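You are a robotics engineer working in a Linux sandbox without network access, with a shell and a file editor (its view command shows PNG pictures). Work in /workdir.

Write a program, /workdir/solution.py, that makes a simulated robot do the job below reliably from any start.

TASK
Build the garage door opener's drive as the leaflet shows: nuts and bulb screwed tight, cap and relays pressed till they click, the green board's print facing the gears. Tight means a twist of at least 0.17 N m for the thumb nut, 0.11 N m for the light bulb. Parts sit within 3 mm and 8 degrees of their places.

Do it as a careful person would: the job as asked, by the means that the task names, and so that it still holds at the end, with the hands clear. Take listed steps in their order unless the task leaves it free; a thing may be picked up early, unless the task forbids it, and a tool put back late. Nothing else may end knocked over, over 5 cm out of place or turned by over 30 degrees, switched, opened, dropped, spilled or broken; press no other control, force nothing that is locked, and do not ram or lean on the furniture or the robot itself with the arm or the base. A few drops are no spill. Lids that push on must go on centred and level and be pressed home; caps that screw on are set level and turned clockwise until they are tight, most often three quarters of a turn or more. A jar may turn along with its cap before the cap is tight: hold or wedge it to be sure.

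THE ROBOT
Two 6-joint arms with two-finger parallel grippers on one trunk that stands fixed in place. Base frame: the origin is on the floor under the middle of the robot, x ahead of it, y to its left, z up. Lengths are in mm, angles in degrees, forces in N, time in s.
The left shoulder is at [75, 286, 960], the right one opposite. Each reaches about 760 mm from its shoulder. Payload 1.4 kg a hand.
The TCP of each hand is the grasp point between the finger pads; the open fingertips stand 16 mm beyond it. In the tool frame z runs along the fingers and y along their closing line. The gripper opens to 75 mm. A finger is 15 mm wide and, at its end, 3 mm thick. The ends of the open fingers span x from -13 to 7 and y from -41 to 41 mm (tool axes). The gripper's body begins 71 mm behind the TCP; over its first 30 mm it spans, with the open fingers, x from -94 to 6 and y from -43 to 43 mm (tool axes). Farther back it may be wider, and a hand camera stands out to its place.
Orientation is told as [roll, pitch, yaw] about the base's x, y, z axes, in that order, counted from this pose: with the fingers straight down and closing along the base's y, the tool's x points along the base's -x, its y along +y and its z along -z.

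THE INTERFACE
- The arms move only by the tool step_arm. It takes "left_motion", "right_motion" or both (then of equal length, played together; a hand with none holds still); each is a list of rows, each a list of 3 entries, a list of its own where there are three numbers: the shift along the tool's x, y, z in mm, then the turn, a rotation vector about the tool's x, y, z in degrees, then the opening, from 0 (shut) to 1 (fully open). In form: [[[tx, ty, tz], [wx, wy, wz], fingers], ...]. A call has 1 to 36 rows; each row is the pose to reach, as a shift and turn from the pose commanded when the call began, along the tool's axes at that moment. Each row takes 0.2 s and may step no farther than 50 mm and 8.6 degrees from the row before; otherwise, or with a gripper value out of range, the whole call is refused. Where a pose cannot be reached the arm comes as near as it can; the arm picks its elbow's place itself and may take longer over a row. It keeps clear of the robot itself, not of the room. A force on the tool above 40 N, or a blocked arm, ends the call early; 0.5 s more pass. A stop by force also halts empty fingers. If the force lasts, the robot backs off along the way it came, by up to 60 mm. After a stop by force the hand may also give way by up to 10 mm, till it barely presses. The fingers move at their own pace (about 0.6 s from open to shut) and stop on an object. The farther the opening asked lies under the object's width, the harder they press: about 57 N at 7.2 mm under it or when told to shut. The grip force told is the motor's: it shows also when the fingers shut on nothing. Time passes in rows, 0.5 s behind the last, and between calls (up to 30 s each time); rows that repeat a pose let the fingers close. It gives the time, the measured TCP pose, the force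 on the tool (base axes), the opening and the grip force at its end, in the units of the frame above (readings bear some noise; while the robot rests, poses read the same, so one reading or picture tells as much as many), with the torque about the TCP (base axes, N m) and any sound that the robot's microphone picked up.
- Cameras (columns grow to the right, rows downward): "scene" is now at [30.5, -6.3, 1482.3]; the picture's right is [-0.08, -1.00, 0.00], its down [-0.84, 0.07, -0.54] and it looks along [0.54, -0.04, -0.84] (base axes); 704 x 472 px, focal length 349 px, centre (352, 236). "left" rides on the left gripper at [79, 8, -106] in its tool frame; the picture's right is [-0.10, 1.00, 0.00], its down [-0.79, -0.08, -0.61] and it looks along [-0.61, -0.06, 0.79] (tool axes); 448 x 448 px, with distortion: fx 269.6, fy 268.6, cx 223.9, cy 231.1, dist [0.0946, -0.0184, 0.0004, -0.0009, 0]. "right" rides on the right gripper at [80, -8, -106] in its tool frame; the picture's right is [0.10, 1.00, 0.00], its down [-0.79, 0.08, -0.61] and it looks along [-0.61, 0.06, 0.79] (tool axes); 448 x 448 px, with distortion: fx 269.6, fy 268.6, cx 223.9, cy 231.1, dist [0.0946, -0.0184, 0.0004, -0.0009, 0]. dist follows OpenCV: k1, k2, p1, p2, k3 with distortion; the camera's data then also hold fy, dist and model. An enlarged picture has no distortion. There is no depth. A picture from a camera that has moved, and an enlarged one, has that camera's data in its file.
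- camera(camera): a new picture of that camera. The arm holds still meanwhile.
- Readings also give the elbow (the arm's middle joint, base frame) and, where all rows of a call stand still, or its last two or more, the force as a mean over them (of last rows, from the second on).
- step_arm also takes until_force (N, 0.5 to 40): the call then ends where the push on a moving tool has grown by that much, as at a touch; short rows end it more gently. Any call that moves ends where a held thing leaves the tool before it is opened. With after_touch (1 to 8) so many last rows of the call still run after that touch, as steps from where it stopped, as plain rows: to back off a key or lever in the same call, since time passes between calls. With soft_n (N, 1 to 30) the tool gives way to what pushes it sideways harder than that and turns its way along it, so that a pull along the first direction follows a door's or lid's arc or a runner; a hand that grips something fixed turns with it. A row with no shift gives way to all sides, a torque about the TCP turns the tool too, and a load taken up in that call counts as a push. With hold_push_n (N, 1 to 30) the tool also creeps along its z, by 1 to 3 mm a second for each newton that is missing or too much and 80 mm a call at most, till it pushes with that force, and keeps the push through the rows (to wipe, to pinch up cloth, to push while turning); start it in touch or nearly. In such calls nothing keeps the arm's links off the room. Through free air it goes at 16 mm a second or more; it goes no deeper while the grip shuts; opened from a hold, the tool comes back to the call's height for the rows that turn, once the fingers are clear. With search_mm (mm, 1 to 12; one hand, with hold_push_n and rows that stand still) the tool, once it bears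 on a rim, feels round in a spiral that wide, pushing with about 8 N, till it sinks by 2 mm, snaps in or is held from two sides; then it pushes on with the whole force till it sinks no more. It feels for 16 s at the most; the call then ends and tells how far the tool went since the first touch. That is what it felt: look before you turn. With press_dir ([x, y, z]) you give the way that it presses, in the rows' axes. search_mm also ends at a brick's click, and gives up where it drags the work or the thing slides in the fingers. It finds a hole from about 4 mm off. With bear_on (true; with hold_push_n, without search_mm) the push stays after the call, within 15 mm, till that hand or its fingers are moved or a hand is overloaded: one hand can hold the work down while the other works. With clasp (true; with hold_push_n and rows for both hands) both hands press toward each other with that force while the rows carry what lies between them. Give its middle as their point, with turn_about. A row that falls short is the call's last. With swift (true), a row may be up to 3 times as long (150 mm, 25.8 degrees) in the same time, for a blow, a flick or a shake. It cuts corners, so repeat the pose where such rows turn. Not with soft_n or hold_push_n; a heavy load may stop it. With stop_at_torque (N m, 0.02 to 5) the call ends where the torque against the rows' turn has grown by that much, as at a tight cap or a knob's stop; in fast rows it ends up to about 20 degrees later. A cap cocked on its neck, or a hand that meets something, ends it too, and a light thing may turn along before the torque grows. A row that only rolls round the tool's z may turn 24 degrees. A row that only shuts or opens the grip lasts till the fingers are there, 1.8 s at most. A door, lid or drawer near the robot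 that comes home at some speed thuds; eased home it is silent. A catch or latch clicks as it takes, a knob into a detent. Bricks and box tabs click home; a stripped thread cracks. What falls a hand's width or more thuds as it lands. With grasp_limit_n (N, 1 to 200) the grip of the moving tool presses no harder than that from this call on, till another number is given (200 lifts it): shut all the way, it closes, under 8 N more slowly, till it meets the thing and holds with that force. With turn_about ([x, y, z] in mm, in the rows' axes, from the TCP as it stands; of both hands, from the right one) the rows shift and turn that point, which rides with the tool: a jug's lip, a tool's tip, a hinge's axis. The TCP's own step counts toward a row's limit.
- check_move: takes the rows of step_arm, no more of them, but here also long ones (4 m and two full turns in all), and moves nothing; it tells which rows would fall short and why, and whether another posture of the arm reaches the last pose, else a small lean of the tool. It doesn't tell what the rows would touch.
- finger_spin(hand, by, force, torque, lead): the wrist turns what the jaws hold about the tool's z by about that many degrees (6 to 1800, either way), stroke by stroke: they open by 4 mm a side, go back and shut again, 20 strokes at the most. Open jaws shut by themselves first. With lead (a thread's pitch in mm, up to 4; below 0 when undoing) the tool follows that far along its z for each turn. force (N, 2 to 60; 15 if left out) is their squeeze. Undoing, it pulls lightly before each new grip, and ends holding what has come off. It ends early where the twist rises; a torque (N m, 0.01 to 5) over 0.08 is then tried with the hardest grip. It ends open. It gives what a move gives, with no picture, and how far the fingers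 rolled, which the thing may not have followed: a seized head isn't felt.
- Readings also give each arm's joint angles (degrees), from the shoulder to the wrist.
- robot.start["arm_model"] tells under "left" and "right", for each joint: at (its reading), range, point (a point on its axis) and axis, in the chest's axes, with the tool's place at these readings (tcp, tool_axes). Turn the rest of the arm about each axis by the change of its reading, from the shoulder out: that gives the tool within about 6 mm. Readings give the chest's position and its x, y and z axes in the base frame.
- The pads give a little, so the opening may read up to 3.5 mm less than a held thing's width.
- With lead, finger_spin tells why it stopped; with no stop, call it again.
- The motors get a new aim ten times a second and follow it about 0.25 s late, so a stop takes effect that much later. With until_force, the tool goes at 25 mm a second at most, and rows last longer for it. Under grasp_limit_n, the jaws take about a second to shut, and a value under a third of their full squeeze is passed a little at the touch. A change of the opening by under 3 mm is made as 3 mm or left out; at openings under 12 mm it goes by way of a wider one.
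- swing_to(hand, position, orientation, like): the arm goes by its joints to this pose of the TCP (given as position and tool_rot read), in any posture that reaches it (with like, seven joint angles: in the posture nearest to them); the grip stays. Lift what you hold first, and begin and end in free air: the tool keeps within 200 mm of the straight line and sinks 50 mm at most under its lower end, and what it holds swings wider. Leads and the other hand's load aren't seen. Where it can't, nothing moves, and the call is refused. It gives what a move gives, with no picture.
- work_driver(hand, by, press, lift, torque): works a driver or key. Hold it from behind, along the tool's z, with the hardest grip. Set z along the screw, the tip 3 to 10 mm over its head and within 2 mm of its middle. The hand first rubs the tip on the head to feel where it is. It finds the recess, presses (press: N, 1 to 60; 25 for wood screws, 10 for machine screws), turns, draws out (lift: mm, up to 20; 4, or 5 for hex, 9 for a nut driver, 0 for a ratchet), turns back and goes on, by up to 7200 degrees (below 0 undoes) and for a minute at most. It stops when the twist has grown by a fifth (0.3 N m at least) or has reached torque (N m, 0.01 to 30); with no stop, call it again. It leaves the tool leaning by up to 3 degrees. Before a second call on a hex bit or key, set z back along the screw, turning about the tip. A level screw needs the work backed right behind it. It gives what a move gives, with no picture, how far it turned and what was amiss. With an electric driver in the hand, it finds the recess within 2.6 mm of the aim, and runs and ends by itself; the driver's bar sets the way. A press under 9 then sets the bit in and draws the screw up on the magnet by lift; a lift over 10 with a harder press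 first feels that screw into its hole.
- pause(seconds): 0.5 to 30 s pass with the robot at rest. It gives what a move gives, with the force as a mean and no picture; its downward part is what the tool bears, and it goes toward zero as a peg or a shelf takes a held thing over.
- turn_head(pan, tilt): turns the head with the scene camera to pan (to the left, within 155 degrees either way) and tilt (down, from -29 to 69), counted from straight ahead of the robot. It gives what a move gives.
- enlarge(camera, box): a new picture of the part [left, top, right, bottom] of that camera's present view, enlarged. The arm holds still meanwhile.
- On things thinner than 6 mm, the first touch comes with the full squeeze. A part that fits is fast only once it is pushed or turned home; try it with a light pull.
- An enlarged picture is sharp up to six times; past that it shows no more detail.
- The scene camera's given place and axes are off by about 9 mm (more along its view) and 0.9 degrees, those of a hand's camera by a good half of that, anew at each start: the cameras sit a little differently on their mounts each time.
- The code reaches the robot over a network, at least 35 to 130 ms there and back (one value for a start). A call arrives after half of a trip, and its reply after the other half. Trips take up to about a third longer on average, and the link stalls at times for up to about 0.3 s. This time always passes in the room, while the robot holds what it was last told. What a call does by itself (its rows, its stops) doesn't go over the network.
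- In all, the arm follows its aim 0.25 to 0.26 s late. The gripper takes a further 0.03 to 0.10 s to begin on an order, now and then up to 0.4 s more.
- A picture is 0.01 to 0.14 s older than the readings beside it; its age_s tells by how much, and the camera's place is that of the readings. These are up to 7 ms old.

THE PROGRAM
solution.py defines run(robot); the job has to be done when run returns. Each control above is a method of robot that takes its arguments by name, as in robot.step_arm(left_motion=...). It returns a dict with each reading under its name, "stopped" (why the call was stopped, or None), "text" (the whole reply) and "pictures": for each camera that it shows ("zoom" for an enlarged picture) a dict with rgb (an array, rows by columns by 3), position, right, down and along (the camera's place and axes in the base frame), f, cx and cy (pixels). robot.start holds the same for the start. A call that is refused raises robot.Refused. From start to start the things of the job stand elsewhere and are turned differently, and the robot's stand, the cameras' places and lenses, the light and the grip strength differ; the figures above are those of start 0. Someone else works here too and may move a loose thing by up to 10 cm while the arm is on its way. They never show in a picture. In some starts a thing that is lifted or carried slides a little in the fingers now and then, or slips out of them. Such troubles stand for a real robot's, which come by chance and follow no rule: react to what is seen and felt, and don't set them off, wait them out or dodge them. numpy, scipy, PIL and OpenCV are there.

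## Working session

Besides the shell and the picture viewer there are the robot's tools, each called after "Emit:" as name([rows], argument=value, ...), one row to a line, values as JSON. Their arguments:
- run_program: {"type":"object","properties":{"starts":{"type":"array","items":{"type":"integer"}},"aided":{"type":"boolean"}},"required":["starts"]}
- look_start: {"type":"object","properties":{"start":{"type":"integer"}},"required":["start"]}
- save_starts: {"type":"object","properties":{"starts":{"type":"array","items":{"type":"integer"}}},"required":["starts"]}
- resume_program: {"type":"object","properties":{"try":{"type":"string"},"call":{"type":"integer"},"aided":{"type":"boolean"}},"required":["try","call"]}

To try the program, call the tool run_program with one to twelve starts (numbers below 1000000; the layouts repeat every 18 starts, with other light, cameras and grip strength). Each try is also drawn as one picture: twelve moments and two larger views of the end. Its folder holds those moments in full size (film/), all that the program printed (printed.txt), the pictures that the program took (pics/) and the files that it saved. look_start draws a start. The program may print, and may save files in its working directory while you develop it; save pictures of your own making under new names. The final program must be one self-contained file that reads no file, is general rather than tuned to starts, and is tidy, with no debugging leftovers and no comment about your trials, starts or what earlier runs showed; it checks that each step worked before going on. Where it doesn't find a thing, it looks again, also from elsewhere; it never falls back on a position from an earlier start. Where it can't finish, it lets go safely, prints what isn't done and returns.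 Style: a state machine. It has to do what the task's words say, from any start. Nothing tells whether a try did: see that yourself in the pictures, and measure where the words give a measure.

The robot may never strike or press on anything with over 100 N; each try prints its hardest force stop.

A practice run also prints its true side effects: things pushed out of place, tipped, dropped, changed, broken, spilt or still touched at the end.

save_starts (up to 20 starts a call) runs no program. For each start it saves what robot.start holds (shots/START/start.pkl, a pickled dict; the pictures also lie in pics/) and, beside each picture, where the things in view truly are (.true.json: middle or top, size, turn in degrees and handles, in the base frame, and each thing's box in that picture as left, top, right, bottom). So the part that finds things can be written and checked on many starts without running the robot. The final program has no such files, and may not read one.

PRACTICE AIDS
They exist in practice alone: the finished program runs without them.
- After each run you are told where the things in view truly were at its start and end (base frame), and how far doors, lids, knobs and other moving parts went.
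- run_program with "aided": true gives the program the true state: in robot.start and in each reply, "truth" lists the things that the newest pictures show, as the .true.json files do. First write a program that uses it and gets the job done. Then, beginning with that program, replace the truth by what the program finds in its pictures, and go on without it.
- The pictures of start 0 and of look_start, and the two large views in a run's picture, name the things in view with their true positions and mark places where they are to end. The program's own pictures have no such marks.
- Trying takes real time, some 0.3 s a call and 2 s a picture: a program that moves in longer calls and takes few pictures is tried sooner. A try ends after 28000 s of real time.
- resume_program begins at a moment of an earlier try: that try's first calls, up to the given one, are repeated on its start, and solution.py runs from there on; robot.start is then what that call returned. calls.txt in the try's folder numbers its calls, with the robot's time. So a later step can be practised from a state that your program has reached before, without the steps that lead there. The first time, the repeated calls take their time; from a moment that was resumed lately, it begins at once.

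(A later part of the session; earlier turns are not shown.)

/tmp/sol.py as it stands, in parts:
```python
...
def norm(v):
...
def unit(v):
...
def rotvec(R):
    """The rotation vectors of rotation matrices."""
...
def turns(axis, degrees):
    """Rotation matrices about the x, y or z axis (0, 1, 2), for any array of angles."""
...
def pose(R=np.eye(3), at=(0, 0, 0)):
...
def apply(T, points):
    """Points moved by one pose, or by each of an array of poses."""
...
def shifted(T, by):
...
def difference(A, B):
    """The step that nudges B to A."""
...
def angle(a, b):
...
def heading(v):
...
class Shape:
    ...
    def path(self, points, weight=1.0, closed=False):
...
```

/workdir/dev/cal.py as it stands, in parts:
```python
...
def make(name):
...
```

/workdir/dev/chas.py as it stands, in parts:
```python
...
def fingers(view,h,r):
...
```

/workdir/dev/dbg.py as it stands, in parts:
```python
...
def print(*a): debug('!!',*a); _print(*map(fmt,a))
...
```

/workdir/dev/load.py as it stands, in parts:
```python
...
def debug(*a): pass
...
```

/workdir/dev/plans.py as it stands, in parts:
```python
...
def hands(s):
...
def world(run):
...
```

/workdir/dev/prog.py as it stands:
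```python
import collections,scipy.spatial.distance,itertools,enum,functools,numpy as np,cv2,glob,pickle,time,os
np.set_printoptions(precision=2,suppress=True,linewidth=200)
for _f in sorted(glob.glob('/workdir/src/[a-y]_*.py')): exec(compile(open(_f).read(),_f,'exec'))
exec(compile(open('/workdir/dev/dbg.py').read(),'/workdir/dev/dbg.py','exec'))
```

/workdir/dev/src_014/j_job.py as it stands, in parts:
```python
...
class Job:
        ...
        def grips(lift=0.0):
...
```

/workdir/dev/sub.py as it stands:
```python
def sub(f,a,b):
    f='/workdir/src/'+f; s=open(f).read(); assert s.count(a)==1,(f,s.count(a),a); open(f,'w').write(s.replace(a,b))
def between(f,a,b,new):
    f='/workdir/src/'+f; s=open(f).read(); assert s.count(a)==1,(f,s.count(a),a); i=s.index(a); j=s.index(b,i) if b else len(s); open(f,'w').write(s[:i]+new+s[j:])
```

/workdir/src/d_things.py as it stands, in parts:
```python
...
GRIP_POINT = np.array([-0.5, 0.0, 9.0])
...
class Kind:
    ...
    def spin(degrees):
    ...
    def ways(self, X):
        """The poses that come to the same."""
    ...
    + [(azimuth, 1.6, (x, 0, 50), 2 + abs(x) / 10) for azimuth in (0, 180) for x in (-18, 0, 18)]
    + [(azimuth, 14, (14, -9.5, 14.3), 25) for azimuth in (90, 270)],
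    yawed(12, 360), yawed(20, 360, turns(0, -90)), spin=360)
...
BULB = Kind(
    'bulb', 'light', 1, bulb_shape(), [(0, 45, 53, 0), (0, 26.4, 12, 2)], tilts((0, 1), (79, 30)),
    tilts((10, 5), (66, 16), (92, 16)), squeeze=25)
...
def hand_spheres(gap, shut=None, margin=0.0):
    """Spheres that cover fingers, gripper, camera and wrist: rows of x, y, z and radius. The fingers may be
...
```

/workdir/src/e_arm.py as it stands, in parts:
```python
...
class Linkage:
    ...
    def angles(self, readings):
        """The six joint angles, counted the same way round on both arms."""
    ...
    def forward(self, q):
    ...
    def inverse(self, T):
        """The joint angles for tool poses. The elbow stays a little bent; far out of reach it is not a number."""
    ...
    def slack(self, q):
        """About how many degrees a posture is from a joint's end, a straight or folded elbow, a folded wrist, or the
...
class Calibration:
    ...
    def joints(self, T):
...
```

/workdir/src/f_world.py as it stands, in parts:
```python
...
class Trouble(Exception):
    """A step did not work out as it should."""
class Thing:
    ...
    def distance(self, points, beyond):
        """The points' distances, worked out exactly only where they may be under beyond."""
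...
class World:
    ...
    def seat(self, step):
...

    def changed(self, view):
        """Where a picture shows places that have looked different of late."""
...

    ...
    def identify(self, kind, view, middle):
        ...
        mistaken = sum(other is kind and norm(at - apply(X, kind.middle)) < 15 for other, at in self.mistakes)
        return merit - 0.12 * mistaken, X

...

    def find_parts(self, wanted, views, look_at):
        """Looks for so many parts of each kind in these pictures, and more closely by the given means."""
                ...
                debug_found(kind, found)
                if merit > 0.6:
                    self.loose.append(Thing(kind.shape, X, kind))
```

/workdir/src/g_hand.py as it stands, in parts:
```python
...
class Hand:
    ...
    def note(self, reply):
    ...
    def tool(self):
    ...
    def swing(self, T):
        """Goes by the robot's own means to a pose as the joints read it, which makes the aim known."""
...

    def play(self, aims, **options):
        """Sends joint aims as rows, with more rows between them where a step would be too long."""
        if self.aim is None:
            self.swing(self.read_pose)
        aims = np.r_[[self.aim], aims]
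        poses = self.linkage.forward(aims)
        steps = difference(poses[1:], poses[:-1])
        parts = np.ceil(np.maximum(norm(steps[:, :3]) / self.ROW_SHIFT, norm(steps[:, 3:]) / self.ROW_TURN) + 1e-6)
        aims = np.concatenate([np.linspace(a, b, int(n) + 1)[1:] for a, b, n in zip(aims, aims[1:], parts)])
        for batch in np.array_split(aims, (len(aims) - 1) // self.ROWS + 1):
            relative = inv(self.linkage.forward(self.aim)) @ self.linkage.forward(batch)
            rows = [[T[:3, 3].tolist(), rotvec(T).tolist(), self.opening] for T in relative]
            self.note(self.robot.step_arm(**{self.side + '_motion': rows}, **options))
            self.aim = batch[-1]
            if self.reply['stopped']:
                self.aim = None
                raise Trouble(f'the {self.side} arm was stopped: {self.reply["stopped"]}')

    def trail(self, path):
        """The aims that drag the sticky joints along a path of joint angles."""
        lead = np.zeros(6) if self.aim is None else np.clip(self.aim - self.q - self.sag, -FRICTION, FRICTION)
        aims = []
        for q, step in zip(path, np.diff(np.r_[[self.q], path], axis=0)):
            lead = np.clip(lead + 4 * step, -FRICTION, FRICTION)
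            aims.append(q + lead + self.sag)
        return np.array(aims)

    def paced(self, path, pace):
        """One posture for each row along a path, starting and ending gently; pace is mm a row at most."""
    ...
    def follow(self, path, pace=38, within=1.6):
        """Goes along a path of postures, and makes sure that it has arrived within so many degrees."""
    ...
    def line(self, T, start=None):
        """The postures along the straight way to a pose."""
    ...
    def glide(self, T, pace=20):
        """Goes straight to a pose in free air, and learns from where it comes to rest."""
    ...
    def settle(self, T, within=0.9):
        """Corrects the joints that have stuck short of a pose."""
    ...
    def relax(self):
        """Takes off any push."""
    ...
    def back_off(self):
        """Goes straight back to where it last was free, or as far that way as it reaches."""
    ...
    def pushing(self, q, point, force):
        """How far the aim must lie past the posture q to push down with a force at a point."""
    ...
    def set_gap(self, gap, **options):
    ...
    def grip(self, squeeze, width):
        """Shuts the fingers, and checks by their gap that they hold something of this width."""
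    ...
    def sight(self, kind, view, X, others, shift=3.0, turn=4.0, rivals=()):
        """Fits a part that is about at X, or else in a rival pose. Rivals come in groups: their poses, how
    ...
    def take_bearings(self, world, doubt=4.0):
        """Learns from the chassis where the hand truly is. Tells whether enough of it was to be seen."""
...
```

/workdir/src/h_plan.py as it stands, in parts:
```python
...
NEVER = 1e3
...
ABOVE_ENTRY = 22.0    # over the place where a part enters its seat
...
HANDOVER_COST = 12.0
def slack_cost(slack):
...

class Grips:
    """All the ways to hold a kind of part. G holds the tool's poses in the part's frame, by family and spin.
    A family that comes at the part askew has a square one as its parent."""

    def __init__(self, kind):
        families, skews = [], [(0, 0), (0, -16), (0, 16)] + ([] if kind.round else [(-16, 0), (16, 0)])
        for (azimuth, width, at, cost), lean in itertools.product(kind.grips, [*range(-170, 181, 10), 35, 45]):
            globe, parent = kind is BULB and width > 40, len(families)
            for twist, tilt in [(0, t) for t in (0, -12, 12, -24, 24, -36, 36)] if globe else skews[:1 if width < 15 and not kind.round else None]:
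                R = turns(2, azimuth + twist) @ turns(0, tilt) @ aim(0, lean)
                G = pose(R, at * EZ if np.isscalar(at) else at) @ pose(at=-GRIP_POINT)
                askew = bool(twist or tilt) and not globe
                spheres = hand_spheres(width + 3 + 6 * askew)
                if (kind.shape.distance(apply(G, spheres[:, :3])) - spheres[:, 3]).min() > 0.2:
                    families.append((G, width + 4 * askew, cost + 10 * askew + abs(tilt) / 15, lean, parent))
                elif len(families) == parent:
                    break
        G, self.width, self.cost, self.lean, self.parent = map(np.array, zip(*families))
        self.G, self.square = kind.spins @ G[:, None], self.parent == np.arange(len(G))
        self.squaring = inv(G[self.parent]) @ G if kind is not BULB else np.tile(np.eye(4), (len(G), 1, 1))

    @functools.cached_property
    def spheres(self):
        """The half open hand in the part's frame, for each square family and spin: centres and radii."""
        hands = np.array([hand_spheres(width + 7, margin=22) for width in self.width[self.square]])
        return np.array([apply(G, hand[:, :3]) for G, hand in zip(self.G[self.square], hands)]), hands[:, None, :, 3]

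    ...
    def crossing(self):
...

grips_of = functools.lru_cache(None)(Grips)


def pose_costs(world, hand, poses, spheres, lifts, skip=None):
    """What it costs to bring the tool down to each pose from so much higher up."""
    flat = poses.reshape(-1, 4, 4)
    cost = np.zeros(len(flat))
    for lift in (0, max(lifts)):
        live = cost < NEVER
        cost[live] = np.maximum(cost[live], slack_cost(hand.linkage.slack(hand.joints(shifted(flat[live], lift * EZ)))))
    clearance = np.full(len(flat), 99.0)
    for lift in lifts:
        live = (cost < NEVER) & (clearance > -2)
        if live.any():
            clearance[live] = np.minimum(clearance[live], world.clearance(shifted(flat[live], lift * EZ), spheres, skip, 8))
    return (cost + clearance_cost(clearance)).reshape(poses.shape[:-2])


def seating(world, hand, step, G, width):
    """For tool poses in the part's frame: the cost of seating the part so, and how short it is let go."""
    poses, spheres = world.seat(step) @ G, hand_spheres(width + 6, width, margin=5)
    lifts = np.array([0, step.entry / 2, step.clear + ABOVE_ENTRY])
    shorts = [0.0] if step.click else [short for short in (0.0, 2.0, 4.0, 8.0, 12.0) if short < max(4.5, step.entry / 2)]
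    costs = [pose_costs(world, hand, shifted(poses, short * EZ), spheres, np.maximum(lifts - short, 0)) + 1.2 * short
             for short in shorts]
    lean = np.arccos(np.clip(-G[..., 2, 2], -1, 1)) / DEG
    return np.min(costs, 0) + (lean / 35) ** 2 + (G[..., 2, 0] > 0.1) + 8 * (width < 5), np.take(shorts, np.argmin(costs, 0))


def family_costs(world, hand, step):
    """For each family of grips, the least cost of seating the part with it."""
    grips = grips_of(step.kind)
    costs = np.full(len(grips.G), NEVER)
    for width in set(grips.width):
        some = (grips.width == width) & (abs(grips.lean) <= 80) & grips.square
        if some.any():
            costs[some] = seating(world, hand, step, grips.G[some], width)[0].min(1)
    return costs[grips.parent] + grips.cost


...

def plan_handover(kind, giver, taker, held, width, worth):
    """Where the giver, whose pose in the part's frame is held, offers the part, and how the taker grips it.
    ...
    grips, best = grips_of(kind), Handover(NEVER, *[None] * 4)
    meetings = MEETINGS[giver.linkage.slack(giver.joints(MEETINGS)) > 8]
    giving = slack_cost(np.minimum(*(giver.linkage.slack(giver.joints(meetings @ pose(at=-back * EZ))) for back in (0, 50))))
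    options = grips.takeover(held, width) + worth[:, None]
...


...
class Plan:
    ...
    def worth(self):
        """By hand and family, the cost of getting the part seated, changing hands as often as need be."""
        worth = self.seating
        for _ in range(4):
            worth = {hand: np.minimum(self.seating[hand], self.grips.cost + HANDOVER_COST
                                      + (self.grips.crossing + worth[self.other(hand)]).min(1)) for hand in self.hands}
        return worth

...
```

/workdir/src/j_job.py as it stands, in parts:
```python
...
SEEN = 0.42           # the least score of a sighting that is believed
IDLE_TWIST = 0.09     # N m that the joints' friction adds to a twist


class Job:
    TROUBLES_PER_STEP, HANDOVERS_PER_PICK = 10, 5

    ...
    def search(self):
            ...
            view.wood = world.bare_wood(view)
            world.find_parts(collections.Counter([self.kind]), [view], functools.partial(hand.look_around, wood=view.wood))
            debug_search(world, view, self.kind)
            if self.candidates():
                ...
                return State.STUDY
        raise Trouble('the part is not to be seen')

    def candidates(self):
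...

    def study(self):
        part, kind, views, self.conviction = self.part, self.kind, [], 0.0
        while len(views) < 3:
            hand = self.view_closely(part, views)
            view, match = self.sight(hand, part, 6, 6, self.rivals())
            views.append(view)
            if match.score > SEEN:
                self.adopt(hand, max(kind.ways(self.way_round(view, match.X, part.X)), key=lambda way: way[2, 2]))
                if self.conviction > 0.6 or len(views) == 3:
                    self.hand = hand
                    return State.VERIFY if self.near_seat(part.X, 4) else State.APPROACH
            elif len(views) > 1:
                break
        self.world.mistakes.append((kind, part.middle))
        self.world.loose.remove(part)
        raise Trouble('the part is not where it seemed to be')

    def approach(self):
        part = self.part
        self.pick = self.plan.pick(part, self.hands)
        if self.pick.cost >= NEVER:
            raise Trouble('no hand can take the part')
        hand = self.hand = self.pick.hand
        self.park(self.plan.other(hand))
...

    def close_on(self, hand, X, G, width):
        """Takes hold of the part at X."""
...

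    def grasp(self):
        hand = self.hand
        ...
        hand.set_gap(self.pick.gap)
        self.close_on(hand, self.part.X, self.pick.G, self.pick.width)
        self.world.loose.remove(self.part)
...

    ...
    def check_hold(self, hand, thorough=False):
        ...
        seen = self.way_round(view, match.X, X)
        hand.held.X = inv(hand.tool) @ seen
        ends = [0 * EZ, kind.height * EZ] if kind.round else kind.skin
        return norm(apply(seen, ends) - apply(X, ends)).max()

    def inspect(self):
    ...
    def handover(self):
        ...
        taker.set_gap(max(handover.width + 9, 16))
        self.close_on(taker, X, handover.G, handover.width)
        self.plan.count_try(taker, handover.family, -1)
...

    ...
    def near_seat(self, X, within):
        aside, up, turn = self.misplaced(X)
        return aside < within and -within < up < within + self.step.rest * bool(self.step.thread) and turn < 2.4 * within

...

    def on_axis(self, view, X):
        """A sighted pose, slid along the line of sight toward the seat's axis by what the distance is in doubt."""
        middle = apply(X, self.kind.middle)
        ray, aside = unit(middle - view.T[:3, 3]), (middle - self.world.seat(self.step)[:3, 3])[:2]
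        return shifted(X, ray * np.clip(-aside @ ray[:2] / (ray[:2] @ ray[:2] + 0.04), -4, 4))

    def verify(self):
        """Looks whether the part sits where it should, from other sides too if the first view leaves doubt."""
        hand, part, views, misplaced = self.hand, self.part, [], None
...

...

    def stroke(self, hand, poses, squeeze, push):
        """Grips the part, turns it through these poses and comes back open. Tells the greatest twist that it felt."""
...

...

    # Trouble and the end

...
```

```bash
cd /workdir/dev; export OMP_NUM_THREADS=1; python - <<'E'
from sub import *
between('h_plan.py','class Grips:','    @functools.cached_property\n    def spheres','''class Grips:
    """All the ways to hold a kind of part. G holds the tool's poses in the part's frame, by family and spin.
    A family that comes at the part askew has a square one as its parent, and a move by which the part squares
    itself in the fingers."""
    SKEWS = [(0, 0), (0, -16), (0, 16), (-16, 0), (16, 0)]
    ON_GLOBE = [(0, tilt) for tilt in (0, -12, 12, -24, 24, -36, 36)]

    def __init__(self, kind):
        families = []
        for (azimuth, width, at, cost), lean in itertools.product(kind.grips, [*range(-170, 181, 10), 35, 45]):
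            globe, parent = kind is BULB and width > 40, len(families)
            for twist, tilt in self.ON_GLOBE if globe else self.SKEWS[:3 if kind.round else 5 if width > 15 else 1]:
                R = turns(2, azimuth + twist) @ turns(0, tilt) @ aim(0, lean)
                G = pose(R, at * EZ if np.isscalar(at) else at) @ pose(at=-GRIP_POINT)
                askew = bool(twist or tilt) and not globe
                spheres = hand_spheres(width + 3 + 6 * askew)
                if (kind.shape.distance(apply(G, spheres[:, :3])) - spheres[:, 3]).min() > 0.2:
                    squaring = inv(families[parent][0] if askew else G) @ G
                    families.append((G, width + 4 * askew, cost + 10 * askew + abs(tilt) / 15, lean, parent, squaring))
                elif len(families) == parent:
                    break
        G, self.width, self.cost, self.lean, self.parent, self.squaring = map(np.array, zip(*families))
        self.G, self.square = kind.spins @ G[:, None], self.parent == np.arange(len(G))

''')
sub('d_things.py',"(14, -9.5, 14.3)","(14, -10.7, 14.3)")
between('h_plan.py','def pose_costs(','def family_costs(','''def pose_costs(world, hand, poses, spheres, lifts, skip=None):
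    """What it costs to bring the tool down to each pose from so much higher up."""
    flat = poses.reshape(-1, 4, 4)
    cost = np.zeros(len(flat))
    for lift in {0, max(lifts)}:
        live = cost < NEVER
        cost[live] = np.maximum(cost[live], slack_cost(hand.linkage.slack(hand.joints(shifted(flat[live], lift * EZ)))))
    clearance = np.full(len(flat), 99.0)
    for lift in lifts:
        live = (cost < NEVER) & (clearance > -2)
        if live.any():
            clearance[live] = np.minimum(clearance[live], world.clearance(shifted(flat[live], lift * EZ), spheres, skip, 8))
    return (cost + clearance_cost(clearance)).reshape(poses.shape[:-2])


def seating(world, hand, step, G, width):
    """For tool poses in the part's frame: the cost of seating the part so, and how short it is let go. The fingers
    may come nearer to things at the end than on the way down."""
    poses, spheres = (world.seat(step) @ G).reshape(-1, 4, 4), hand_spheres(width + 6, width, margin=5)
    heights = np.array([0, 2, 4, 6, 8, 10, 12, 20, 32, step.clear + ABOVE_ENTRY])
    shorts = heights[:1 if step.click else 5 if step.entry > 12 else 3]
    reach = slack_cost(np.min([hand.linkage.slack(hand.joints(shifted(poses, h * EZ))) for h in heights[[0, -1]]], 0))
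    room = np.full((len(heights), len(poses)), 99.0)
    for k in np.roll(np.arange(len(heights)), 1 - len(shorts)):
        live = (reach < NEVER) & (room[len(shorts) - 1:].min(0) > -2)
        if live.any():
            room[k, live] = world.clearance(shifted(poses[live], heights[k] * EZ), spheres, enough=8)
    room = np.minimum.accumulate(room[::-1])[::-1]
    costs = clearance_cost(room[:len(shorts)]) + 8 * np.maximum(0, 3 - room[2:len(shorts) + 2]) + 1.2 * shorts[:, None]
    lean = np.arccos(np.clip(-G[..., 2, 2], -1, 1)) / DEG
    cost = (reach + costs.min(0)).reshape(lean.shape) + (lean / 35) ** 2 + (G[..., 2, 0] > 0.1) + 8 * (width < 15 < step.kind.width / 3)
    return cost, shorts[costs.argmin(0)].reshape(lean.shape)


''')
sub('h_plan.py',"8 * (width < 15 < step.kind.width / 3)","8 * (width < 5)")
E
(python chains.py 008_start{0..8} > /tmp/c1.txt 2>&1 &) ; python chains.py 011_start{9..17} > /tmp/c2.txt 2>&1; sleep 20; cat /tmp/c1.txt /tmp/c2.txt
```

```text
0 56 ushing=13:l35/w26@18|11 plate=27:l45/w32@7>60/w32@5|4 ushing=13:l30/w26@18|11 <l120@35> <r120@35> board=40:r20/w60@47>-90/w60@15>50/w2@50|18  relay=19:r100/w26@7>20/w20@28|1 bulb=15:r120/w45@53>35/w45@53|1 <l60@40>
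1 69 ushing=27:l180/w19@2>45/w26@18|13 <l135@0> <l135@0> board=42:r45/w2@50>110/w60@47>130/w60@15>20/w60@47|0 acitor=13:r100/w35@32>20/w35@48|0  relay=17:r-90/w26@7>0/w20@23|1  relay=18:r100/w26@7>10/w20@28|0 bulb=13:r120/w45@53>0/w45@53|0 <l135@10>
2 57 ushing=13:l35/w26@18|11 plate=16:l-30/w32@5|8 ushing=26:l160/w19@2>30/w26@18|11 <l120@45> <r120@30> cap=17:r150/w20@1>35/w20@13|3 board=33:r35/w60@47>-150/w60@15>45/w60@53|10  relay=12:r50/w26@23|2  relay=23:r50/w30@23|4 <l30@40>
3 39 ushing=13:l30/w26@18|11 <l135@30> <r120@35>  relay=20:l120/w26@23>20/w20@28|0  relay=35:r-40/w30@23>-110/w20@7>-20/w26@23|1 bulb=22:r120/w45@53>30/w45@53|1 <l90@35>
4 45 ushing=21:l80/w26@18|18 <l135@10> <l135@10> board=34:r50/w2@50|24  relay=17:r-90/w26@7>0/w20@23|1  relay=18:r130/w26@28>20/w20@28|1 bulb=19:r-90/w45@53>-10/w45@53|2 <l135@30>
5 36 plate=28:l40/w32@5>60/w32@5|4 ushing=14:l40/w26@18|12 <r105@35> <r135@20> board=30:r35/w60@47>-150/w60@15>45/w60@53|10  relay=28:r90/w26@23>170/w20@7>40/w26@23|1  relay=28:r90/w26@23>170/w20@7>40/w26@23|1 <r30@35>
6 35 ushing=13:l30/w26@18|11 ushing=13:l30/w26@18|11 <l120@30> <r105@40> board=16:r45/w60@53|13  relay=12:r50/w26@23|2  relay=27:r110/w20@2>50/w20@28|5 bulb=55:r-80/w45@53>35/w45@53|1 <l75@35>
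7 48 e gear=17:l150/w58@3>20/w25@26|1 plate=29:l40/w32@5>60/w32@5|4 ushing=13:r35/w26@18|12 <r120@35> <r135@10> board=30:r35/w60@47>-150/w60@15>40/w2@50|9  relay=19:r100/w26@7>30/w20@28|1  relay=23:r-80/w26@7>45/w20@28|2 <r45@30>
8 41 ushing=13:l30/w26@18|11 ushing=20:l-40/w26@18|13 <l120@35> <r135@20> board=30:r35/w60@47>-150/w60@15>45/w60@53|10  relay=12:r50/w26@23|2  relay=23:r110/w26@7>50/w20@28|4 <l60@35>
9 61 <l135@0> <l135@0> board=46:l60/w64@47>-80/w60@15>30/w60@47|1  relay=17:r-90/w26@7>0/w20@23|1  relay=20:r100/w26@2>20/w26@28|0 <l135@0>
10 64 e gear=18:l160/w58@3>35/w25@26|1 ushing=27:l170/w19@2>35/w26@18|12 <l135@10> <l135@30> board=45:r30/w60@47>-80/w60@15>-10/w2@50>-90/w60@47>-150/w60@15>45/w60@53|10  relay=19:r100/w26@7>20/w20@28|0  relay=19:r100/w26@7>20/w20@28|1 bulb=23:r130/w45@53>30/w45@53|1 <l120@35>
11 55 ushing=13:l30/w26@18|11 ushing=13:l30/w26@18|11 <l120@30> <r120@40> cap=17:r180/w20@1>40/w20@13|4 board=14:r45/w60@53|11  relay=14:r50/w26@23|2  relay=20:r100/w20@2>45/w20@28|2 bulb=17:r50/w45@53|16 <l75@35>
12 40 ushing=13:l30/w26@18|11 ushing=13:l30/w26@18|11 <r135@35> <r135@10> board=30:r35/w60@47>-150/w60@15>45/w60@53|10  relay=28:r90/w26@23>170/w20@7>40/w26@23|1  relay=17:r50/w26@28|2 <l75@35>
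13 44 ushing=27:l180/w19@2>45/w26@18|13 <l135@10> <l120@30> board=50:r40/w60@53>-70/w60@36>-160/w60@15>40/w60@53|2 acitor=12:r-50/w35@48|3  relay=19:r100/w26@7>20/w20@28|0  relay=20:r100/w26@7>30/w20@28|1 bulb=39:r30/w45@53>-110/w45@53>150/w26@12>30/w45@53|1 <l120@30>
14 44 <l135@10> <l135@30> board=50:r40/w60@53>-70/w60@36>-160/w60@15>40/w60@53|2  relay=18:r100/w26@7>20/w20@28|0  relay=19:r100/w26@7>30/w20@28|1 bulb=37:r20/w45@53>90/w45@53>170/w45@53>30/w45@53|1 <l135@35>
15 49 ushing=13:l35/w26@18|11 ushing=26:l160/w19@2>30/w26@18|11 <l120@40> mb nut=24:r-80/w25@3>45/w25@16|2 <r120@40> board=13:r40/w60@53|10  relay=20:r100/w26@2>45/w20@28|2  relay=27:r100/w26@2>50/w20@28|8 <l45@35>
16 46 ushing=13:l35/w26@18|11 plate=27:l45/w32@7>60/w32@5|4 ushing=13:l30/w26@18|11 <l105@30> <r135@40> board=38:r20/w60@47>-90/w60@15>-10/w2@50>-110/w60@47>-10/w2@50>-110/w60@47>-10/w2@50  relay=18:r100/w26@7>20/w20@28|0  relay=19:r100/w26@7>20/w20@28|1 bulb=17:r50/w45@53|16 <l60@40>
17 45 <l135@10> <l135@30> cap=17:r180/w20@1>40/w20@13|4 board=50:r20/w60@53>110/w60@36>130/w60@15>30/w60@47|1  relay=16:r100/w20@2>20/w26@28|0  relay=23:r-80/w26@7>45/w20@28|2 bulb=16:r110/w45@53>30/w45@53|1 <l105@35>
```

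```bash
cd /workdir/dev; export OMP_NUM_THREADS=1; python - <<'E'
from sub import *
between('h_plan.py','    @functools.cached_property\n    def crossing','grips_of = ','''    @functools.cached_property
    def takeovers(self):
        """All takeovers from one square family to another: both families, the cost, and how the second tool stands
        to the first."""
        parents = np.flatnonzero(self.square)
        costs = np.array([self.takeover(self.G[k, 0], self.width[k]) for k in parents])
        row, second, spin = some = np.nonzero(costs < NEVER)
        return parents[row], second, costs[some], inv(self.G[parents[row], 0]) @ self.G[second, spin]


''')
sub('h_plan.py','''def plan_handover(kind,''','''def meetings_of(giver):
    return MEETINGS[giver.linkage.slack(giver.joints(MEETINGS)) > 8]


def crossings(grips, giver, taker):
    """For each two families, the least cost of a takeover from the first to the second that both arms can make."""
    first, second, costs, across = grips.takeovers
    least = np.full((len(grips.G),) * 2, NEVER)
    for meeting in np.random.default_rng(0).permutation(meetings_of(giver))[:150]:
        some = np.flatnonzero(costs < least[first, second] - 2)
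        some = some[taker.linkage.slack(taker.linkage.inverse(meeting @ across[some])) > 9]
        np.minimum.at(least, (first[some], second[some]), costs[some])
    return least[grips.parent]


def plan_handover(kind,''')
sub('h_plan.py','''    meetings = MEETINGS[giver.linkage.slack(giver.joints(MEETINGS)) > 8]
''','''    meetings = meetings_of(giver)
''')
sub('h_plan.py','''        worth = self.seating
        for _ in range(4):
            worth = {hand: np.minimum(self.seating[hand], self.grips.cost + HANDOVER_COST
                                      + (self.grips.crossing + worth[self.other(hand)]).min(1)) for hand in self.hands}
''','''        worth, crossing = self.seating, {hand: crossings(self.grips, hand, self.other(hand)) for hand in self.hands}
        for _ in range(6):
            onward = {hand: (crossing[hand] + worth[self.other(hand)]).min(1) + HANDOVER_COST for hand in self.hands}
            worth = {hand: np.minimum(self.seating[hand], self.grips.cost + onward[hand]) for hand in self.hands}
''')
E
python - <<'E'
import sys; sys.path.insert(0,'/workdir/dev')
from plans import *
H=hands(16)
for k in (BOARD,RELAY,PLATE,BULB,BUSHING,CAP):
    g=grips_of(k); t=time.process_time(); n=len(g.takeovers[0]); t1=time.process_time(); c=crossings(g,*H); 
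    print(k.name,len(g.G),g.square.sum(),n,len(set(zip(*g.takeovers[:2]))),(c[g.square]<NEVER).sum(),round(t1-t,1),round(time.process_time()-t1,1),len(meetings_of(H[0])))
E
```

```text
board 1518 470 40226 40226 16739 8.5 4.3 773
relay 1338 304 30750 17449 11406 7.4 2.1 773
plate 611 143 9193 7554 3923 1.4 0.7 773
bulb 135 59 23569 1712 1602 3.1 0.6 773
bushing 294 118 56185 5381 4573 12.3 1.7 773
cap 456 152 42482 5492 4456 19.6 1.6 773
```

```bash
cd /workdir/dev; export OMP_NUM_THREADS=1; (python chains.py 008_start{0..8} > /tmp/c1.txt 2>&1 &) ; python chains.py 011_start{9..17} > /tmp/c2.txt 2>&1; sleep 25; cat /tmp/c1.txt /tmp/c2.txt | grep -o "^[0-9]* [0-9]* \|board=[^ ]*\|bulb=[^ ]*\|[a-z ]*:NEVER" | tr '\n' ' ' | sed -E 's/ ([0-9]+ [0-9]+  )/\n\1/g'
```

```text
Still running in the background as job /tmp/bash_jobs.1000/4ba29179c492 (pid 9305).
```

```bash
cd /workdir/dev; export OMP_NUM_THREADS=1; sleep 45; cat /tmp/c1.txt /tmp/c2.txt | grep -o "^[0-9]* [0-9]* \|board=[^ ]*\|bulb=[^ ]*\|[a-z ]*:NEVER" | tr '\n' ' ' | sed -E 's/ ([0-9]+ [0-9]+  )/\n\1/g'
python - <<'E'
from sub import *
sub('j_job.py',"TROUBLES_PER_STEP, HANDOVERS_PER_PICK = 10, 5","TROUBLES_PER_STEP, HANDOVERS_PER_PICK = 10, 7")
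sub('j_job.py',"""        hand.held.X = inv(hand.tool) @ seen
""","""        hand.held.X = inv(hand.tool) @ seen
        if kind.round:
            self.spin = self.spin @ kind.spin(heading((inv(X) @ seen)[:3, 0]))
""")
between('j_job.py','    def study(self):','    def approach(self):','''    def study(self):
        """Looks at the part from near by, till it is clear how it lies. If that fails, it is looked for anew."""
        part, kind, views, self.conviction = self.part, self.kind, [], 0.0
        try:
            while len(views) < 3:
                hand = self.view_closely(part, views)
                view, match = self.sight(hand, part, 6, 6, self.rivals())
                views.append(view)
                if match.score > SEEN:
                    self.adopt(hand, max(kind.ways(self.way_round(view, match.X, part.X)), key=lambda way: way[2, 2]))
                    if self.conviction > 0.6 or len(views) == 3:
                        self.hand = hand
                        return State.VERIFY if self.near_seat(part.X, 4) else State.APPROACH
                elif len(views) > 1:
                    break
            raise Trouble('the part is not where it seemed to be')
        except (Trouble, self.world.robot.Refused):
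            self.world.forget(part)
            raise

''')
sub('j_job.py',"""        if self.pick.cost >= NEVER:
            raise Trouble('no hand can take the part')""","""        if self.pick.cost >= NEVER:
            self.world.forget(part)
            raise Trouble('no hand can take the part')""")
sub('j_job.py',"""        raise Trouble('the part is not to be seen')
""","""        world.mistakes = []
        raise Trouble('the part is not to be seen')
""")
sub('j_job.py',"""            world.find_parts(collections.Counter([self.kind]), [view], functools.partial(hand.look_around, wood=view.wood))
""","""            look_at = functools.partial(hand.look_around, wood=view.wood)
            world.find_parts(collections.Counter([self.kind]), [view], look_at, least=0.75)
""")
sub('f_world.py',"def find_parts(self, wanted, views, look_at):","def find_parts(self, wanted, views, look_at, least=0.6):")
sub('f_world.py',"if merit > 0.6:","if merit > least:")
sub('f_world.py',"merit - 0.12 * mistaken","merit - 0.2 * mistaken")
sub('f_world.py',"""    def changed(self, view):""","""    def forget(self, part):
        \"\"\"Drops a part that was not as it seemed, and trusts such a sighting less from now on.\"\"\"
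        self.mistakes.append((part.kind, part.middle))
        self.loose.remove(part)

    def changed(self, view):""")
between('j_job.py','    def close_on(self','    def grasp(self):','''    def close_on(self, hand, X, grip):
        """Takes hold of the part at X."""
        hand.follow(hand.line(X @ grip.G), 10, within=2.5)
        for within in (1.3, 1.8, 2.5):
            hand.settle(X @ grip.G, within)
        debug('reached', apply(inv(X @ grip.G), hand.tool[:3, 3]))
        hand.grip(self.kind.squeeze, grip.width)
        debug('closed', hand.gap, grip.width, apply(inv(X @ grip.G), hand.tool[:3, 3]))
        held = inv(hand.tool) @ X
        held[1, 3] = inv(grip.G)[1, 3]
        hand.held, self.width = Thing(self.kind.shape, self.plan.grips.squaring[grip.family] @ held, self.kind), hand.gap + 1

''')
sub('j_job.py',"self.close_on(hand, self.part.X, self.pick.G, self.pick.width)","self.close_on(hand, self.part.X, self.pick)")
sub('j_job.py',"self.close_on(taker, X, handover.G, handover.width)","self.close_on(taker, X, handover)")
sub('j_job.py',"return aside < within and -within < up < within","return aside < within and -2 * within < up < within")
between('j_job.py','    def on_axis(self','    def verify(self):','''    def on_axis(self, view, X):
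        """A sighted pose, slid along the line of sight toward the seat by what the distance is in doubt."""
        middle, slides = apply(X, self.kind.middle), np.linspace(-5, 5, 51)
        moves = np.outer(slides, unit(middle - view.T[:3, 3]))
        off = middle + moves - apply(self.world.seat(self.step), self.kind.middle)
        return shifted(X, moves[np.argmin(norm(np.minimum(off, (np.inf, np.inf, 0))) ** 2 + 0.04 * slides ** 2)])

''')
between('j_job.py','    def stroke(self','    # Trouble and the end','''    def stroke(self, hand, poses, squeeze):
        """Grips the part, turns it through these poses or till it resists more than a tight one must, and comes back
        open. Tells at what share of the way it resisted, if it did."""
        path, push = hand.joints(poses), min(2 + 1.5 * self.troubles, 6)
        if not np.isfinite(path).all():
            raise Trouble(f'the {hand.side} arm cannot reach that far')
        hand.grip(squeeze, self.width)
        aims = hand.trail(hand.paced(path, 36))
        resisted = hand.turn(aims + [hand.pushing(q, self.part.middle, push) for q in aims], 1.3 * self.step.thread.tight)
        reached = np.argmin(norm(path - hand.q))
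        debug('stroke', squeeze, resisted, reached, hand.twist)
        hand.relax()
        hand.set_gap(self.width + 10)
        hand.follow(path[reached::-1], 44)
        return resisted, reached / (len(path) - 1)

    def screw(self):
        """Turns the part on by some strokes, or till it resists twice running, the second time at once. The squeeze
        lets the fingers slip well before the thread is harmed."""
        thread, stroke = self.step.thread, plan_stroke(self.world, self.hands, self.step)
        hand, self.width, sweep = stroke.hand, stroke.width, np.ptp(stroke.angles)
        poses, height = self.world.seat(self.step) @ self.kind.spin(stroke.angles) @ stroke.G, self.misplaced(self.part.X)[1]
        debug('screwing', hand.side, stroke.angles[[0, -1]], angle(stroke.G[:3, 2], -EZ), height)
        hand.set_gap(self.width + 10)
        self.come_over(hand, shifted(poses[0], max(height, 0) * EZ))
        hand.glide(shifted(poses[0], max(height, 0) * EZ), 10)
        hand.take_bearings(self.world)
        hand.settle(shifted(poses[0], max(height, 0) * EZ))
        resisted = False
        for _ in range(10):
            squeeze = thread.squeeze * np.clip(1 - 0.4 * height / thread.lead, 1, 1.5)
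            before, (resisted, share) = resisted, self.stroke(hand, shifted(poses, max(height, 0) * EZ), squeeze)
            self.part.X[2, 3] = self.world.seat(self.step)[2, 3] + max(height, 0)
            self.turned += share * sweep
            height -= thread.lead * share * sweep / 360
            self.fastened = before and resisted and share * sweep < 50
            if self.fastened:
                break
        hand.back_off()
        return State.VERIFY

''')
sub('j_job.py',"IDLE_TWIST = 0.09     # N m that the joints' friction adds to a twist\n","")
between('g_hand.py','    def play(self','    def trail(self','''    def play(self, aims, **options):
        """Sends joint aims as rows, with more rows between them where a step would be too long."""
        if self.aim is None:
            self.swing(self.read_pose)
        aims = np.r_[[self.aim], aims]
        poses = self.linkage.forward(aims)
        steps = difference(poses[1:], poses[:-1])
        parts = np.ceil(np.maximum(norm(steps[:, :3]) / self.ROW_SHIFT, norm(steps[:, 3:]) / self.ROW_TURN) + 1e-6)
        aims = np.concatenate([np.linspace(a, b, int(n) + 1)[1:] for a, b, n in zip(aims, aims[1:], parts)])
        for batch in np.array_split(aims, (len(aims) - 1) // self.ROWS + 1):
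            relative = inv(self.linkage.forward(self.aim)) @ self.linkage.forward(batch)
            rows = [[T[:3, 3].tolist(), rotvec(T).tolist(), self.opening] for T in relative]
            self.note(self.robot.step_arm(**{self.side + '_motion': rows}, **options))
            self.aim = batch[-1]
            if self.reply['stopped']:
                self.aim = None
                raise Trouble(f'the {self.side} arm was stopped: {self.reply["stopped"]}')

    def turn(self, aims, torque):
        """Turns what the fingers hold, and tells whether it resisted with that torque. It may slip in them."""
        try:
            self.play(aims, stop_at_torque=torque)
        except Trouble:
            if 'torque' not in self.reply['stopped'] and 'left the tool' not in self.reply['stopped']:
                raise
        return 'torque' in (self.reply['stopped'] or '')

''')
E
```

```text
0 85  board=40:r20/w60@47>-100/w60@15>40/w2@50|9 bulb=15:r120/w45@53>35/w45@53|1
1 96  board=42:r45/w2@50>110/w60@47>130/w60@15>20/w60@47|0 bulb=13:r120/w45@53>0/w45@53|0
2 90  board=34:r45/w60@47>-160/w60@15>40/w60@53|2
3 54  bulb=22:r120/w45@53>30/w45@53|1
4 68  board=34:r50/w2@50|24 bulb=19:r-90/w45@53>-10/w45@53|2
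5 54  board=31:r35/w60@47>-170/w60@15>35/w60@47|1
6 44  board=16:r45/w60@53|13 bulb=55:r-80/w45@53>35/w45@53|1
7 68  board=31:r35/w60@47>-170/w60@15>35/w60@47|1
8 56  board=31:r35/w60@47>-170/w60@15>35/w60@47|1
9 88  board=46:l60/w64@47>-80/w60@15>30/w60@47|1
10 88  board=45:r30/w60@47>90/w60@15>45/w2@50|14 bulb=23:r130/w45@53>30/w45@53|1
11 73  board=14:r45/w60@53|11 bulb=17:r50/w45@53|16
12 57  board=31:r35/w60@47>-170/w60@15>35/w60@47|1
13 67  board=51:r40/w60@53>-70/w60@36>-170/w60@15>35/w60@47|1 bulb=39:r30/w45@53>-110/w45@53>-140/w26@12>50/w45@53|2
14 63  board=51:r40/w60@53>-70/w60@36>-170/w60@15>35/w60@47|1 bulb=37:r20/w45@53>90/w45@53>170/w45@53>30/w45@53|1
15 64  board=13:r40/w60@53|10
16 58  board=38:r20/w60@47>100/w60@15>35/w2@50|9 bulb=17:r50/w45@53|16 
```

```bash
cd /workdir; cp dev/stub.py solution.py; cat > dev/opts.py <<'E'
def OPTS(s): return dict(only=lambda st:st.name in ('first spacer','second spacer','plate','first thumb nut','bulb'),limit=2400,troubles=3)
E
cd dev; python -c "
from prog import *"
```

```text
(no output)
```

Emit:
run_program(starts=[29,22,31,35])

```text
start 29: the program ran to its end; ended at 803 s after 435 calls; force stops 0; side effects: none; picture: runs/020_start29/film.png
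truly, at the start (base frame, mm): opener chassis middle [538.0, -21.0, 788.0], turned -91.0 degrees; flanged bushing middle [462.0, 202.0, 760.0], turned -34.0 degrees; flanged bushing middle [423.0, 330.0, 760.0], turned 46.0 degrees; drive shaft middle [614.0, 337.0, 804.0], turned -90.0 degrees; drive gear middle [530.0, 199.0, 766.0], turned -90.0 degrees; limit gear middle [564.0, 403.0, 751.0], turned -139.0 degrees; long spacer middle [614.0, 265.0, 787.0], turned -90.0 degrees; long spacer middle [614.0, 193.0, 787.0], turned -90.0 degrees; bearing plate middle [530.0, 305.0, 763.0], turned -90.0 degrees; chain sprocket middle [444.0, -405.0, 760.0], turned 116.0 degrees; start capacitor middle [675.0, -187.0, 775.0], turned 66.0 degrees; logic board middle [614.0, -296.0, 780.0], turned -89.0 degrees; thumb nut middle [421.0, -271.0, 759.0], turned 155.0 degrees; thumb nut middle [501.0, -364.0, 759.0], turned 140.0 degrees; shaft cap middle [540.0, -158.0, 747.0], turned 37.0 degrees; motor relay middle [440.0, -317.0, 762.0], turned -120.0 degrees
truly, at the end (base frame, mm): opener chassis middle [538.0, -21.0, 788.0], turned -91.0 degrees; flanged bushing middle [462.0, 202.0, 760.0], turned -34.0 degrees; flanged bushing middle [423.0, 330.0, 760.0], turned 46.0 degrees; drive shaft middle [614.0, 337.0, 804.0], turned -90.0 degrees; drive gear middle [530.0, 199.0, 766.0], turned -90.0 degrees; limit gear middle [564.0, 403.0, 751.0], turned -139.0 degrees; long spacer middle [533.0, -20.0, 782.0], turned -93.0 degrees; long spacer middle [534.0, 68.0, 782.0], turned -108.0 degrees; bearing plate middle [533.0, 24.0, 819.0], turned -91.0 degrees; chain sprocket middle [444.0, -405.0, 760.0], turned 116.0 degrees; start capacitor middle [675.0, -187.0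, 775.0], turned 66.0 degrees; logic board middle [614.0, -296.0, 780.0], turned -89.0 degrees; thumb nut middle [534.0, 68.0, 829.0], turned 72.0 degrees; thumb nut middle [501.0, -364.0, 759.0], turned 140.0 degrees; shaft cap middle [540.0, -158.0, 747.0], turned 37.0 degrees; motor relay middle [440.0, -317.0, 762.0], turned -119.0 degrees
failed: [] troubles: 0

start 22: the program ran to its end; ended at 823 s after 394 calls; force stops 0; side effects: none; picture: runs/020_start22/film.png
truly, at the start (base frame, mm): opener chassis middle [494.0, 92.0, 788.0], turned -99.0 degrees; flanged bushing middle [395.0, 302.0, 760.0], turned 167.0 degrees; flanged bushing middle [391.0, 490.0, 751.0], turned 131.0 degrees; drive shaft middle [586.0, 429.0, 804.0], turned -93.0 degrees; drive gear middle [524.0, 292.0, 766.0], turned 0.0 degrees; limit gear middle [427.0, 388.0, 763.0], turned -59.0 degrees; long spacer middle [583.0, 357.0, 787.0], turned -93.0 degrees; long spacer middle [579.0, 285.0, 787.0], turned -93.0 degrees; bearing plate middle [501.0, 401.0, 763.0], turned -93.0 degrees; chain sprocket middle [394.0, -327.0, 755.0], turned 112.0 degrees; start capacitor middle [625.0, -189.0, 775.0], turned -121.0 degrees; logic board middle [560.0, -205.0, 780.0], turned -90.0 degrees; thumb nut middle [349.0, -211.0, 750.0], turned 121.0 degrees; thumb nut middle [422.0, -262.0, 759.0], turned 126.0 degrees; shaft cap middle [530.0, -265.0, 759.0], turned -142.0 degrees; motor relay middle [459.0, -97.0, 762.0], turned 88.0 degrees
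truly, at the end (base frame, mm): opener chassis middle [494.0, 92.0, 788.0], turned -99.0 degrees; flanged bushing middle [395.0, 302.0, 760.0], turned 167.0 degrees; flanged bushing middle [391.0, 490.0, 751.0], turned 131.0 degrees; drive shaft middle [586.0, 429.0, 804.0], turned -93.0 degrees; drive gear middle [524.0, 292.0, 766.0], turned 0.0 degrees; limit gear middle [427.0, 388.0, 763.0], turned -59.0 degrees; long spacer middle [490.0, 94.0, 782.0], turned -54.0 degrees; long spacer middle [503.0, 181.0, 782.0], turned -27.0 degrees; bearing plate middle [495.0, 137.0, 819.0], turned 81.0 degrees; chain sprocket middle [394.0, -327.0, 755.0], turned 112.0 degrees; start capacitor middle [625.0, -189.0, 775.0], turned -121.0 degrees; logic board middle [560.0, -205.0, 780.0], turned -90.0 degrees; thumb nut middle [503.0, 181.0, 829.0], turned -175.0 degrees; thumb nut middle [422.0, -262.0, 759.0], turned 126.0 degrees; shaft cap middle [530.0, -265.0, 759.0], turned -142.0 degrees; motor relay middle [459.0, -97.0, 762.0], turned 88.0 degrees
failed: [] troubles: 0

start 31: the program ran to its end; ended at 851 s after 415 calls; force stops 0; side effects: none; picture: runs/020_start31/film.png
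truly, at the start (base frame, mm): opener chassis middle [514.0, 72.0, 788.0], turned -86.0 degrees; flanged bushing middle [367.0, 268.0, 748.0], turned -167.0 degrees; flanged bushing middle [438.0, 466.0, 760.0], turned 124.0 degrees; drive shaft middle [614.0, 437.0, 804.0], turned -90.0 degrees; drive gear middle [397.0, 389.0, 762.0], turned 17.0 degrees; limit gear middle [577.0, 503.0, 751.0], turned 9.0 degrees; long spacer middle [614.0, 365.0, 787.0], turned -90.0 degrees; bearing plate middle [530.0, 405.0, 763.0], turned -90.0 degrees; chain sprocket middle [441.0, -219.0, 760.0], turned 0.0 degrees; start capacitor middle [705.0, -171.0, 757.0], turned -90.0 degrees; logic board middle [610.0, -205.0, 780.0], turned -90.0 degrees; thumb nut middle [461.0, -326.0, 752.0], turned 0.0 degrees; thumb nut middle [401.0, -90.0, 750.0], turned 170.0 degrees; shaft cap middle [520.0, -161.0, 759.0], turned 112.0 degrees; motor relay middle [439.0, -176.0, 762.0], turned -118.0 degrees; motor relay middle [489.0, -247.0, 762.0], turned -118.0 degrees
truly, at the end (base frame, mm): opener chassis middle [514.0, 72.0, 788.0], turned -86.0 degrees; flanged bushing middle [367.0, 268.0, 748.0], turned -167.0 degrees; flanged bushing middle [438.0, 466.0, 760.0], turned 124.0 degrees; drive shaft middle [614.0, 437.0, 804.0], turned -90.0 degrees; drive gear middle [397.0, 389.0, 762.0], turned 17.0 degrees; limit gear middle [577.0, 503.0, 751.0], turned 9.0 degrees; long spacer middle [509.0, 72.0, 782.0], turned -131.0 degrees; long spacer middle [503.0, 160.0, 782.0], turned -116.0 degrees; bearing plate middle [506.0, 116.0, 819.0], turned -86.0 degrees; chain sprocket middle [441.0, -219.0, 760.0], turned 0.0 degrees; start capacitor middle [705.0, -171.0,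 757.0], turned -90.0 degrees; logic board middle [610.0, -205.0, 780.0], turned -90.0 degrees; thumb nut middle [461.0, -326.0, 752.0], turned 0.0 degrees; thumb nut middle [503.0, 160.0, 829.0], turned 62.0 degrees; shaft cap middle [520.0, -161.0, 759.0], turned 112.0 degrees; motor relay middle [439.0, -176.0, 762.0], turned -164.0 degrees
failed: [] troubles: 0

start 35: the program ran to its end; ended at 848 s after 431 calls; force stops 0; side effects: none; picture: runs/020_start35/film.png
truly, at the start (base frame, mm): opener chassis middle [498.0, 41.0, 788.0], turned -98.0 degrees; flanged bushing middle [401.0, 235.0, 760.0], turned -87.0 degrees; flanged bushing middle [521.0, 459.0, 748.0], turned -1.0 degrees; drive shaft middle [562.0, 386.0, 804.0], turned -87.0 degrees; drive gear middle [484.0, 244.0, 766.0], turned -87.0 degrees; limit gear middle [414.0, 380.0, 763.0], turned -162.0 degrees; long spacer middle [565.0, 314.0, 787.0], turned -87.0 degrees; long spacer middle [568.0, 242.0, 787.0], turned -87.0 degrees; bearing plate middle [480.0, 350.0, 763.0], turned -87.0 degrees; chain sprocket middle [369.0, -297.0, 758.0], turned -14.0 degrees; start capacitor middle [676.0, -236.0, 757.0], turned -90.0 degrees; logic board middle [573.0, -265.0, 780.0], turned -89.0 degrees; thumb nut middle [375.0, -166.0, 759.0], turned -84.0 degrees; thumb nut middle [461.0, -288.0, 759.0], turned 144.0 degrees; shaft cap middle [337.0, -225.0, 747.0], turned -81.0 degrees; motor relay middle [456.0, -126.0, 753.0], turned 100.0 degrees
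truly, at the end (base frame, mm): opener chassis middle [498.0, 41.0, 788.0], turned -98.0 degrees; flanged bushing middle [401.0, 235.0, 760.0], turned -87.0 degrees; flanged bushing middle [521.0, 459.0, 748.0], turned -1.0 degrees; drive shaft middle [562.0, 386.0, 804.0], turned -87.0 degrees; drive gear middle [484.0, 244.0, 766.0], turned -87.0 degrees; limit gear middle [414.0, 380.0, 763.0], turned -162.0 degrees; long spacer middle [506.0, 129.0, 782.0], turned -112.0 degrees; long spacer middle [493.0, 43.0, 782.0], turned -81.0 degrees; bearing plate middle [499.0, 86.0, 819.0], turned -98.0 degrees; chain sprocket middle [369.0, -297.0, 758.0], turned -14.0 degrees; start capacitor middle [676.0, -236.0, 757.0], turned -90.0 degrees; logic board middle [573.0, -265.0, 780.0], turned -89.0 degrees; thumb nut middle [506.0, 130.0, 829.0], turned -176.0 degrees; thumb nut middle [461.0, -288.0, 759.0], turned 144.0 degrees; shaft cap middle [337.0, -225.0, 747.0], turned -81.0 degrees; motor relay middle [456.0, -126.0, 753.0], turned 100.0 degrees
failed: [] troubles: 0
```

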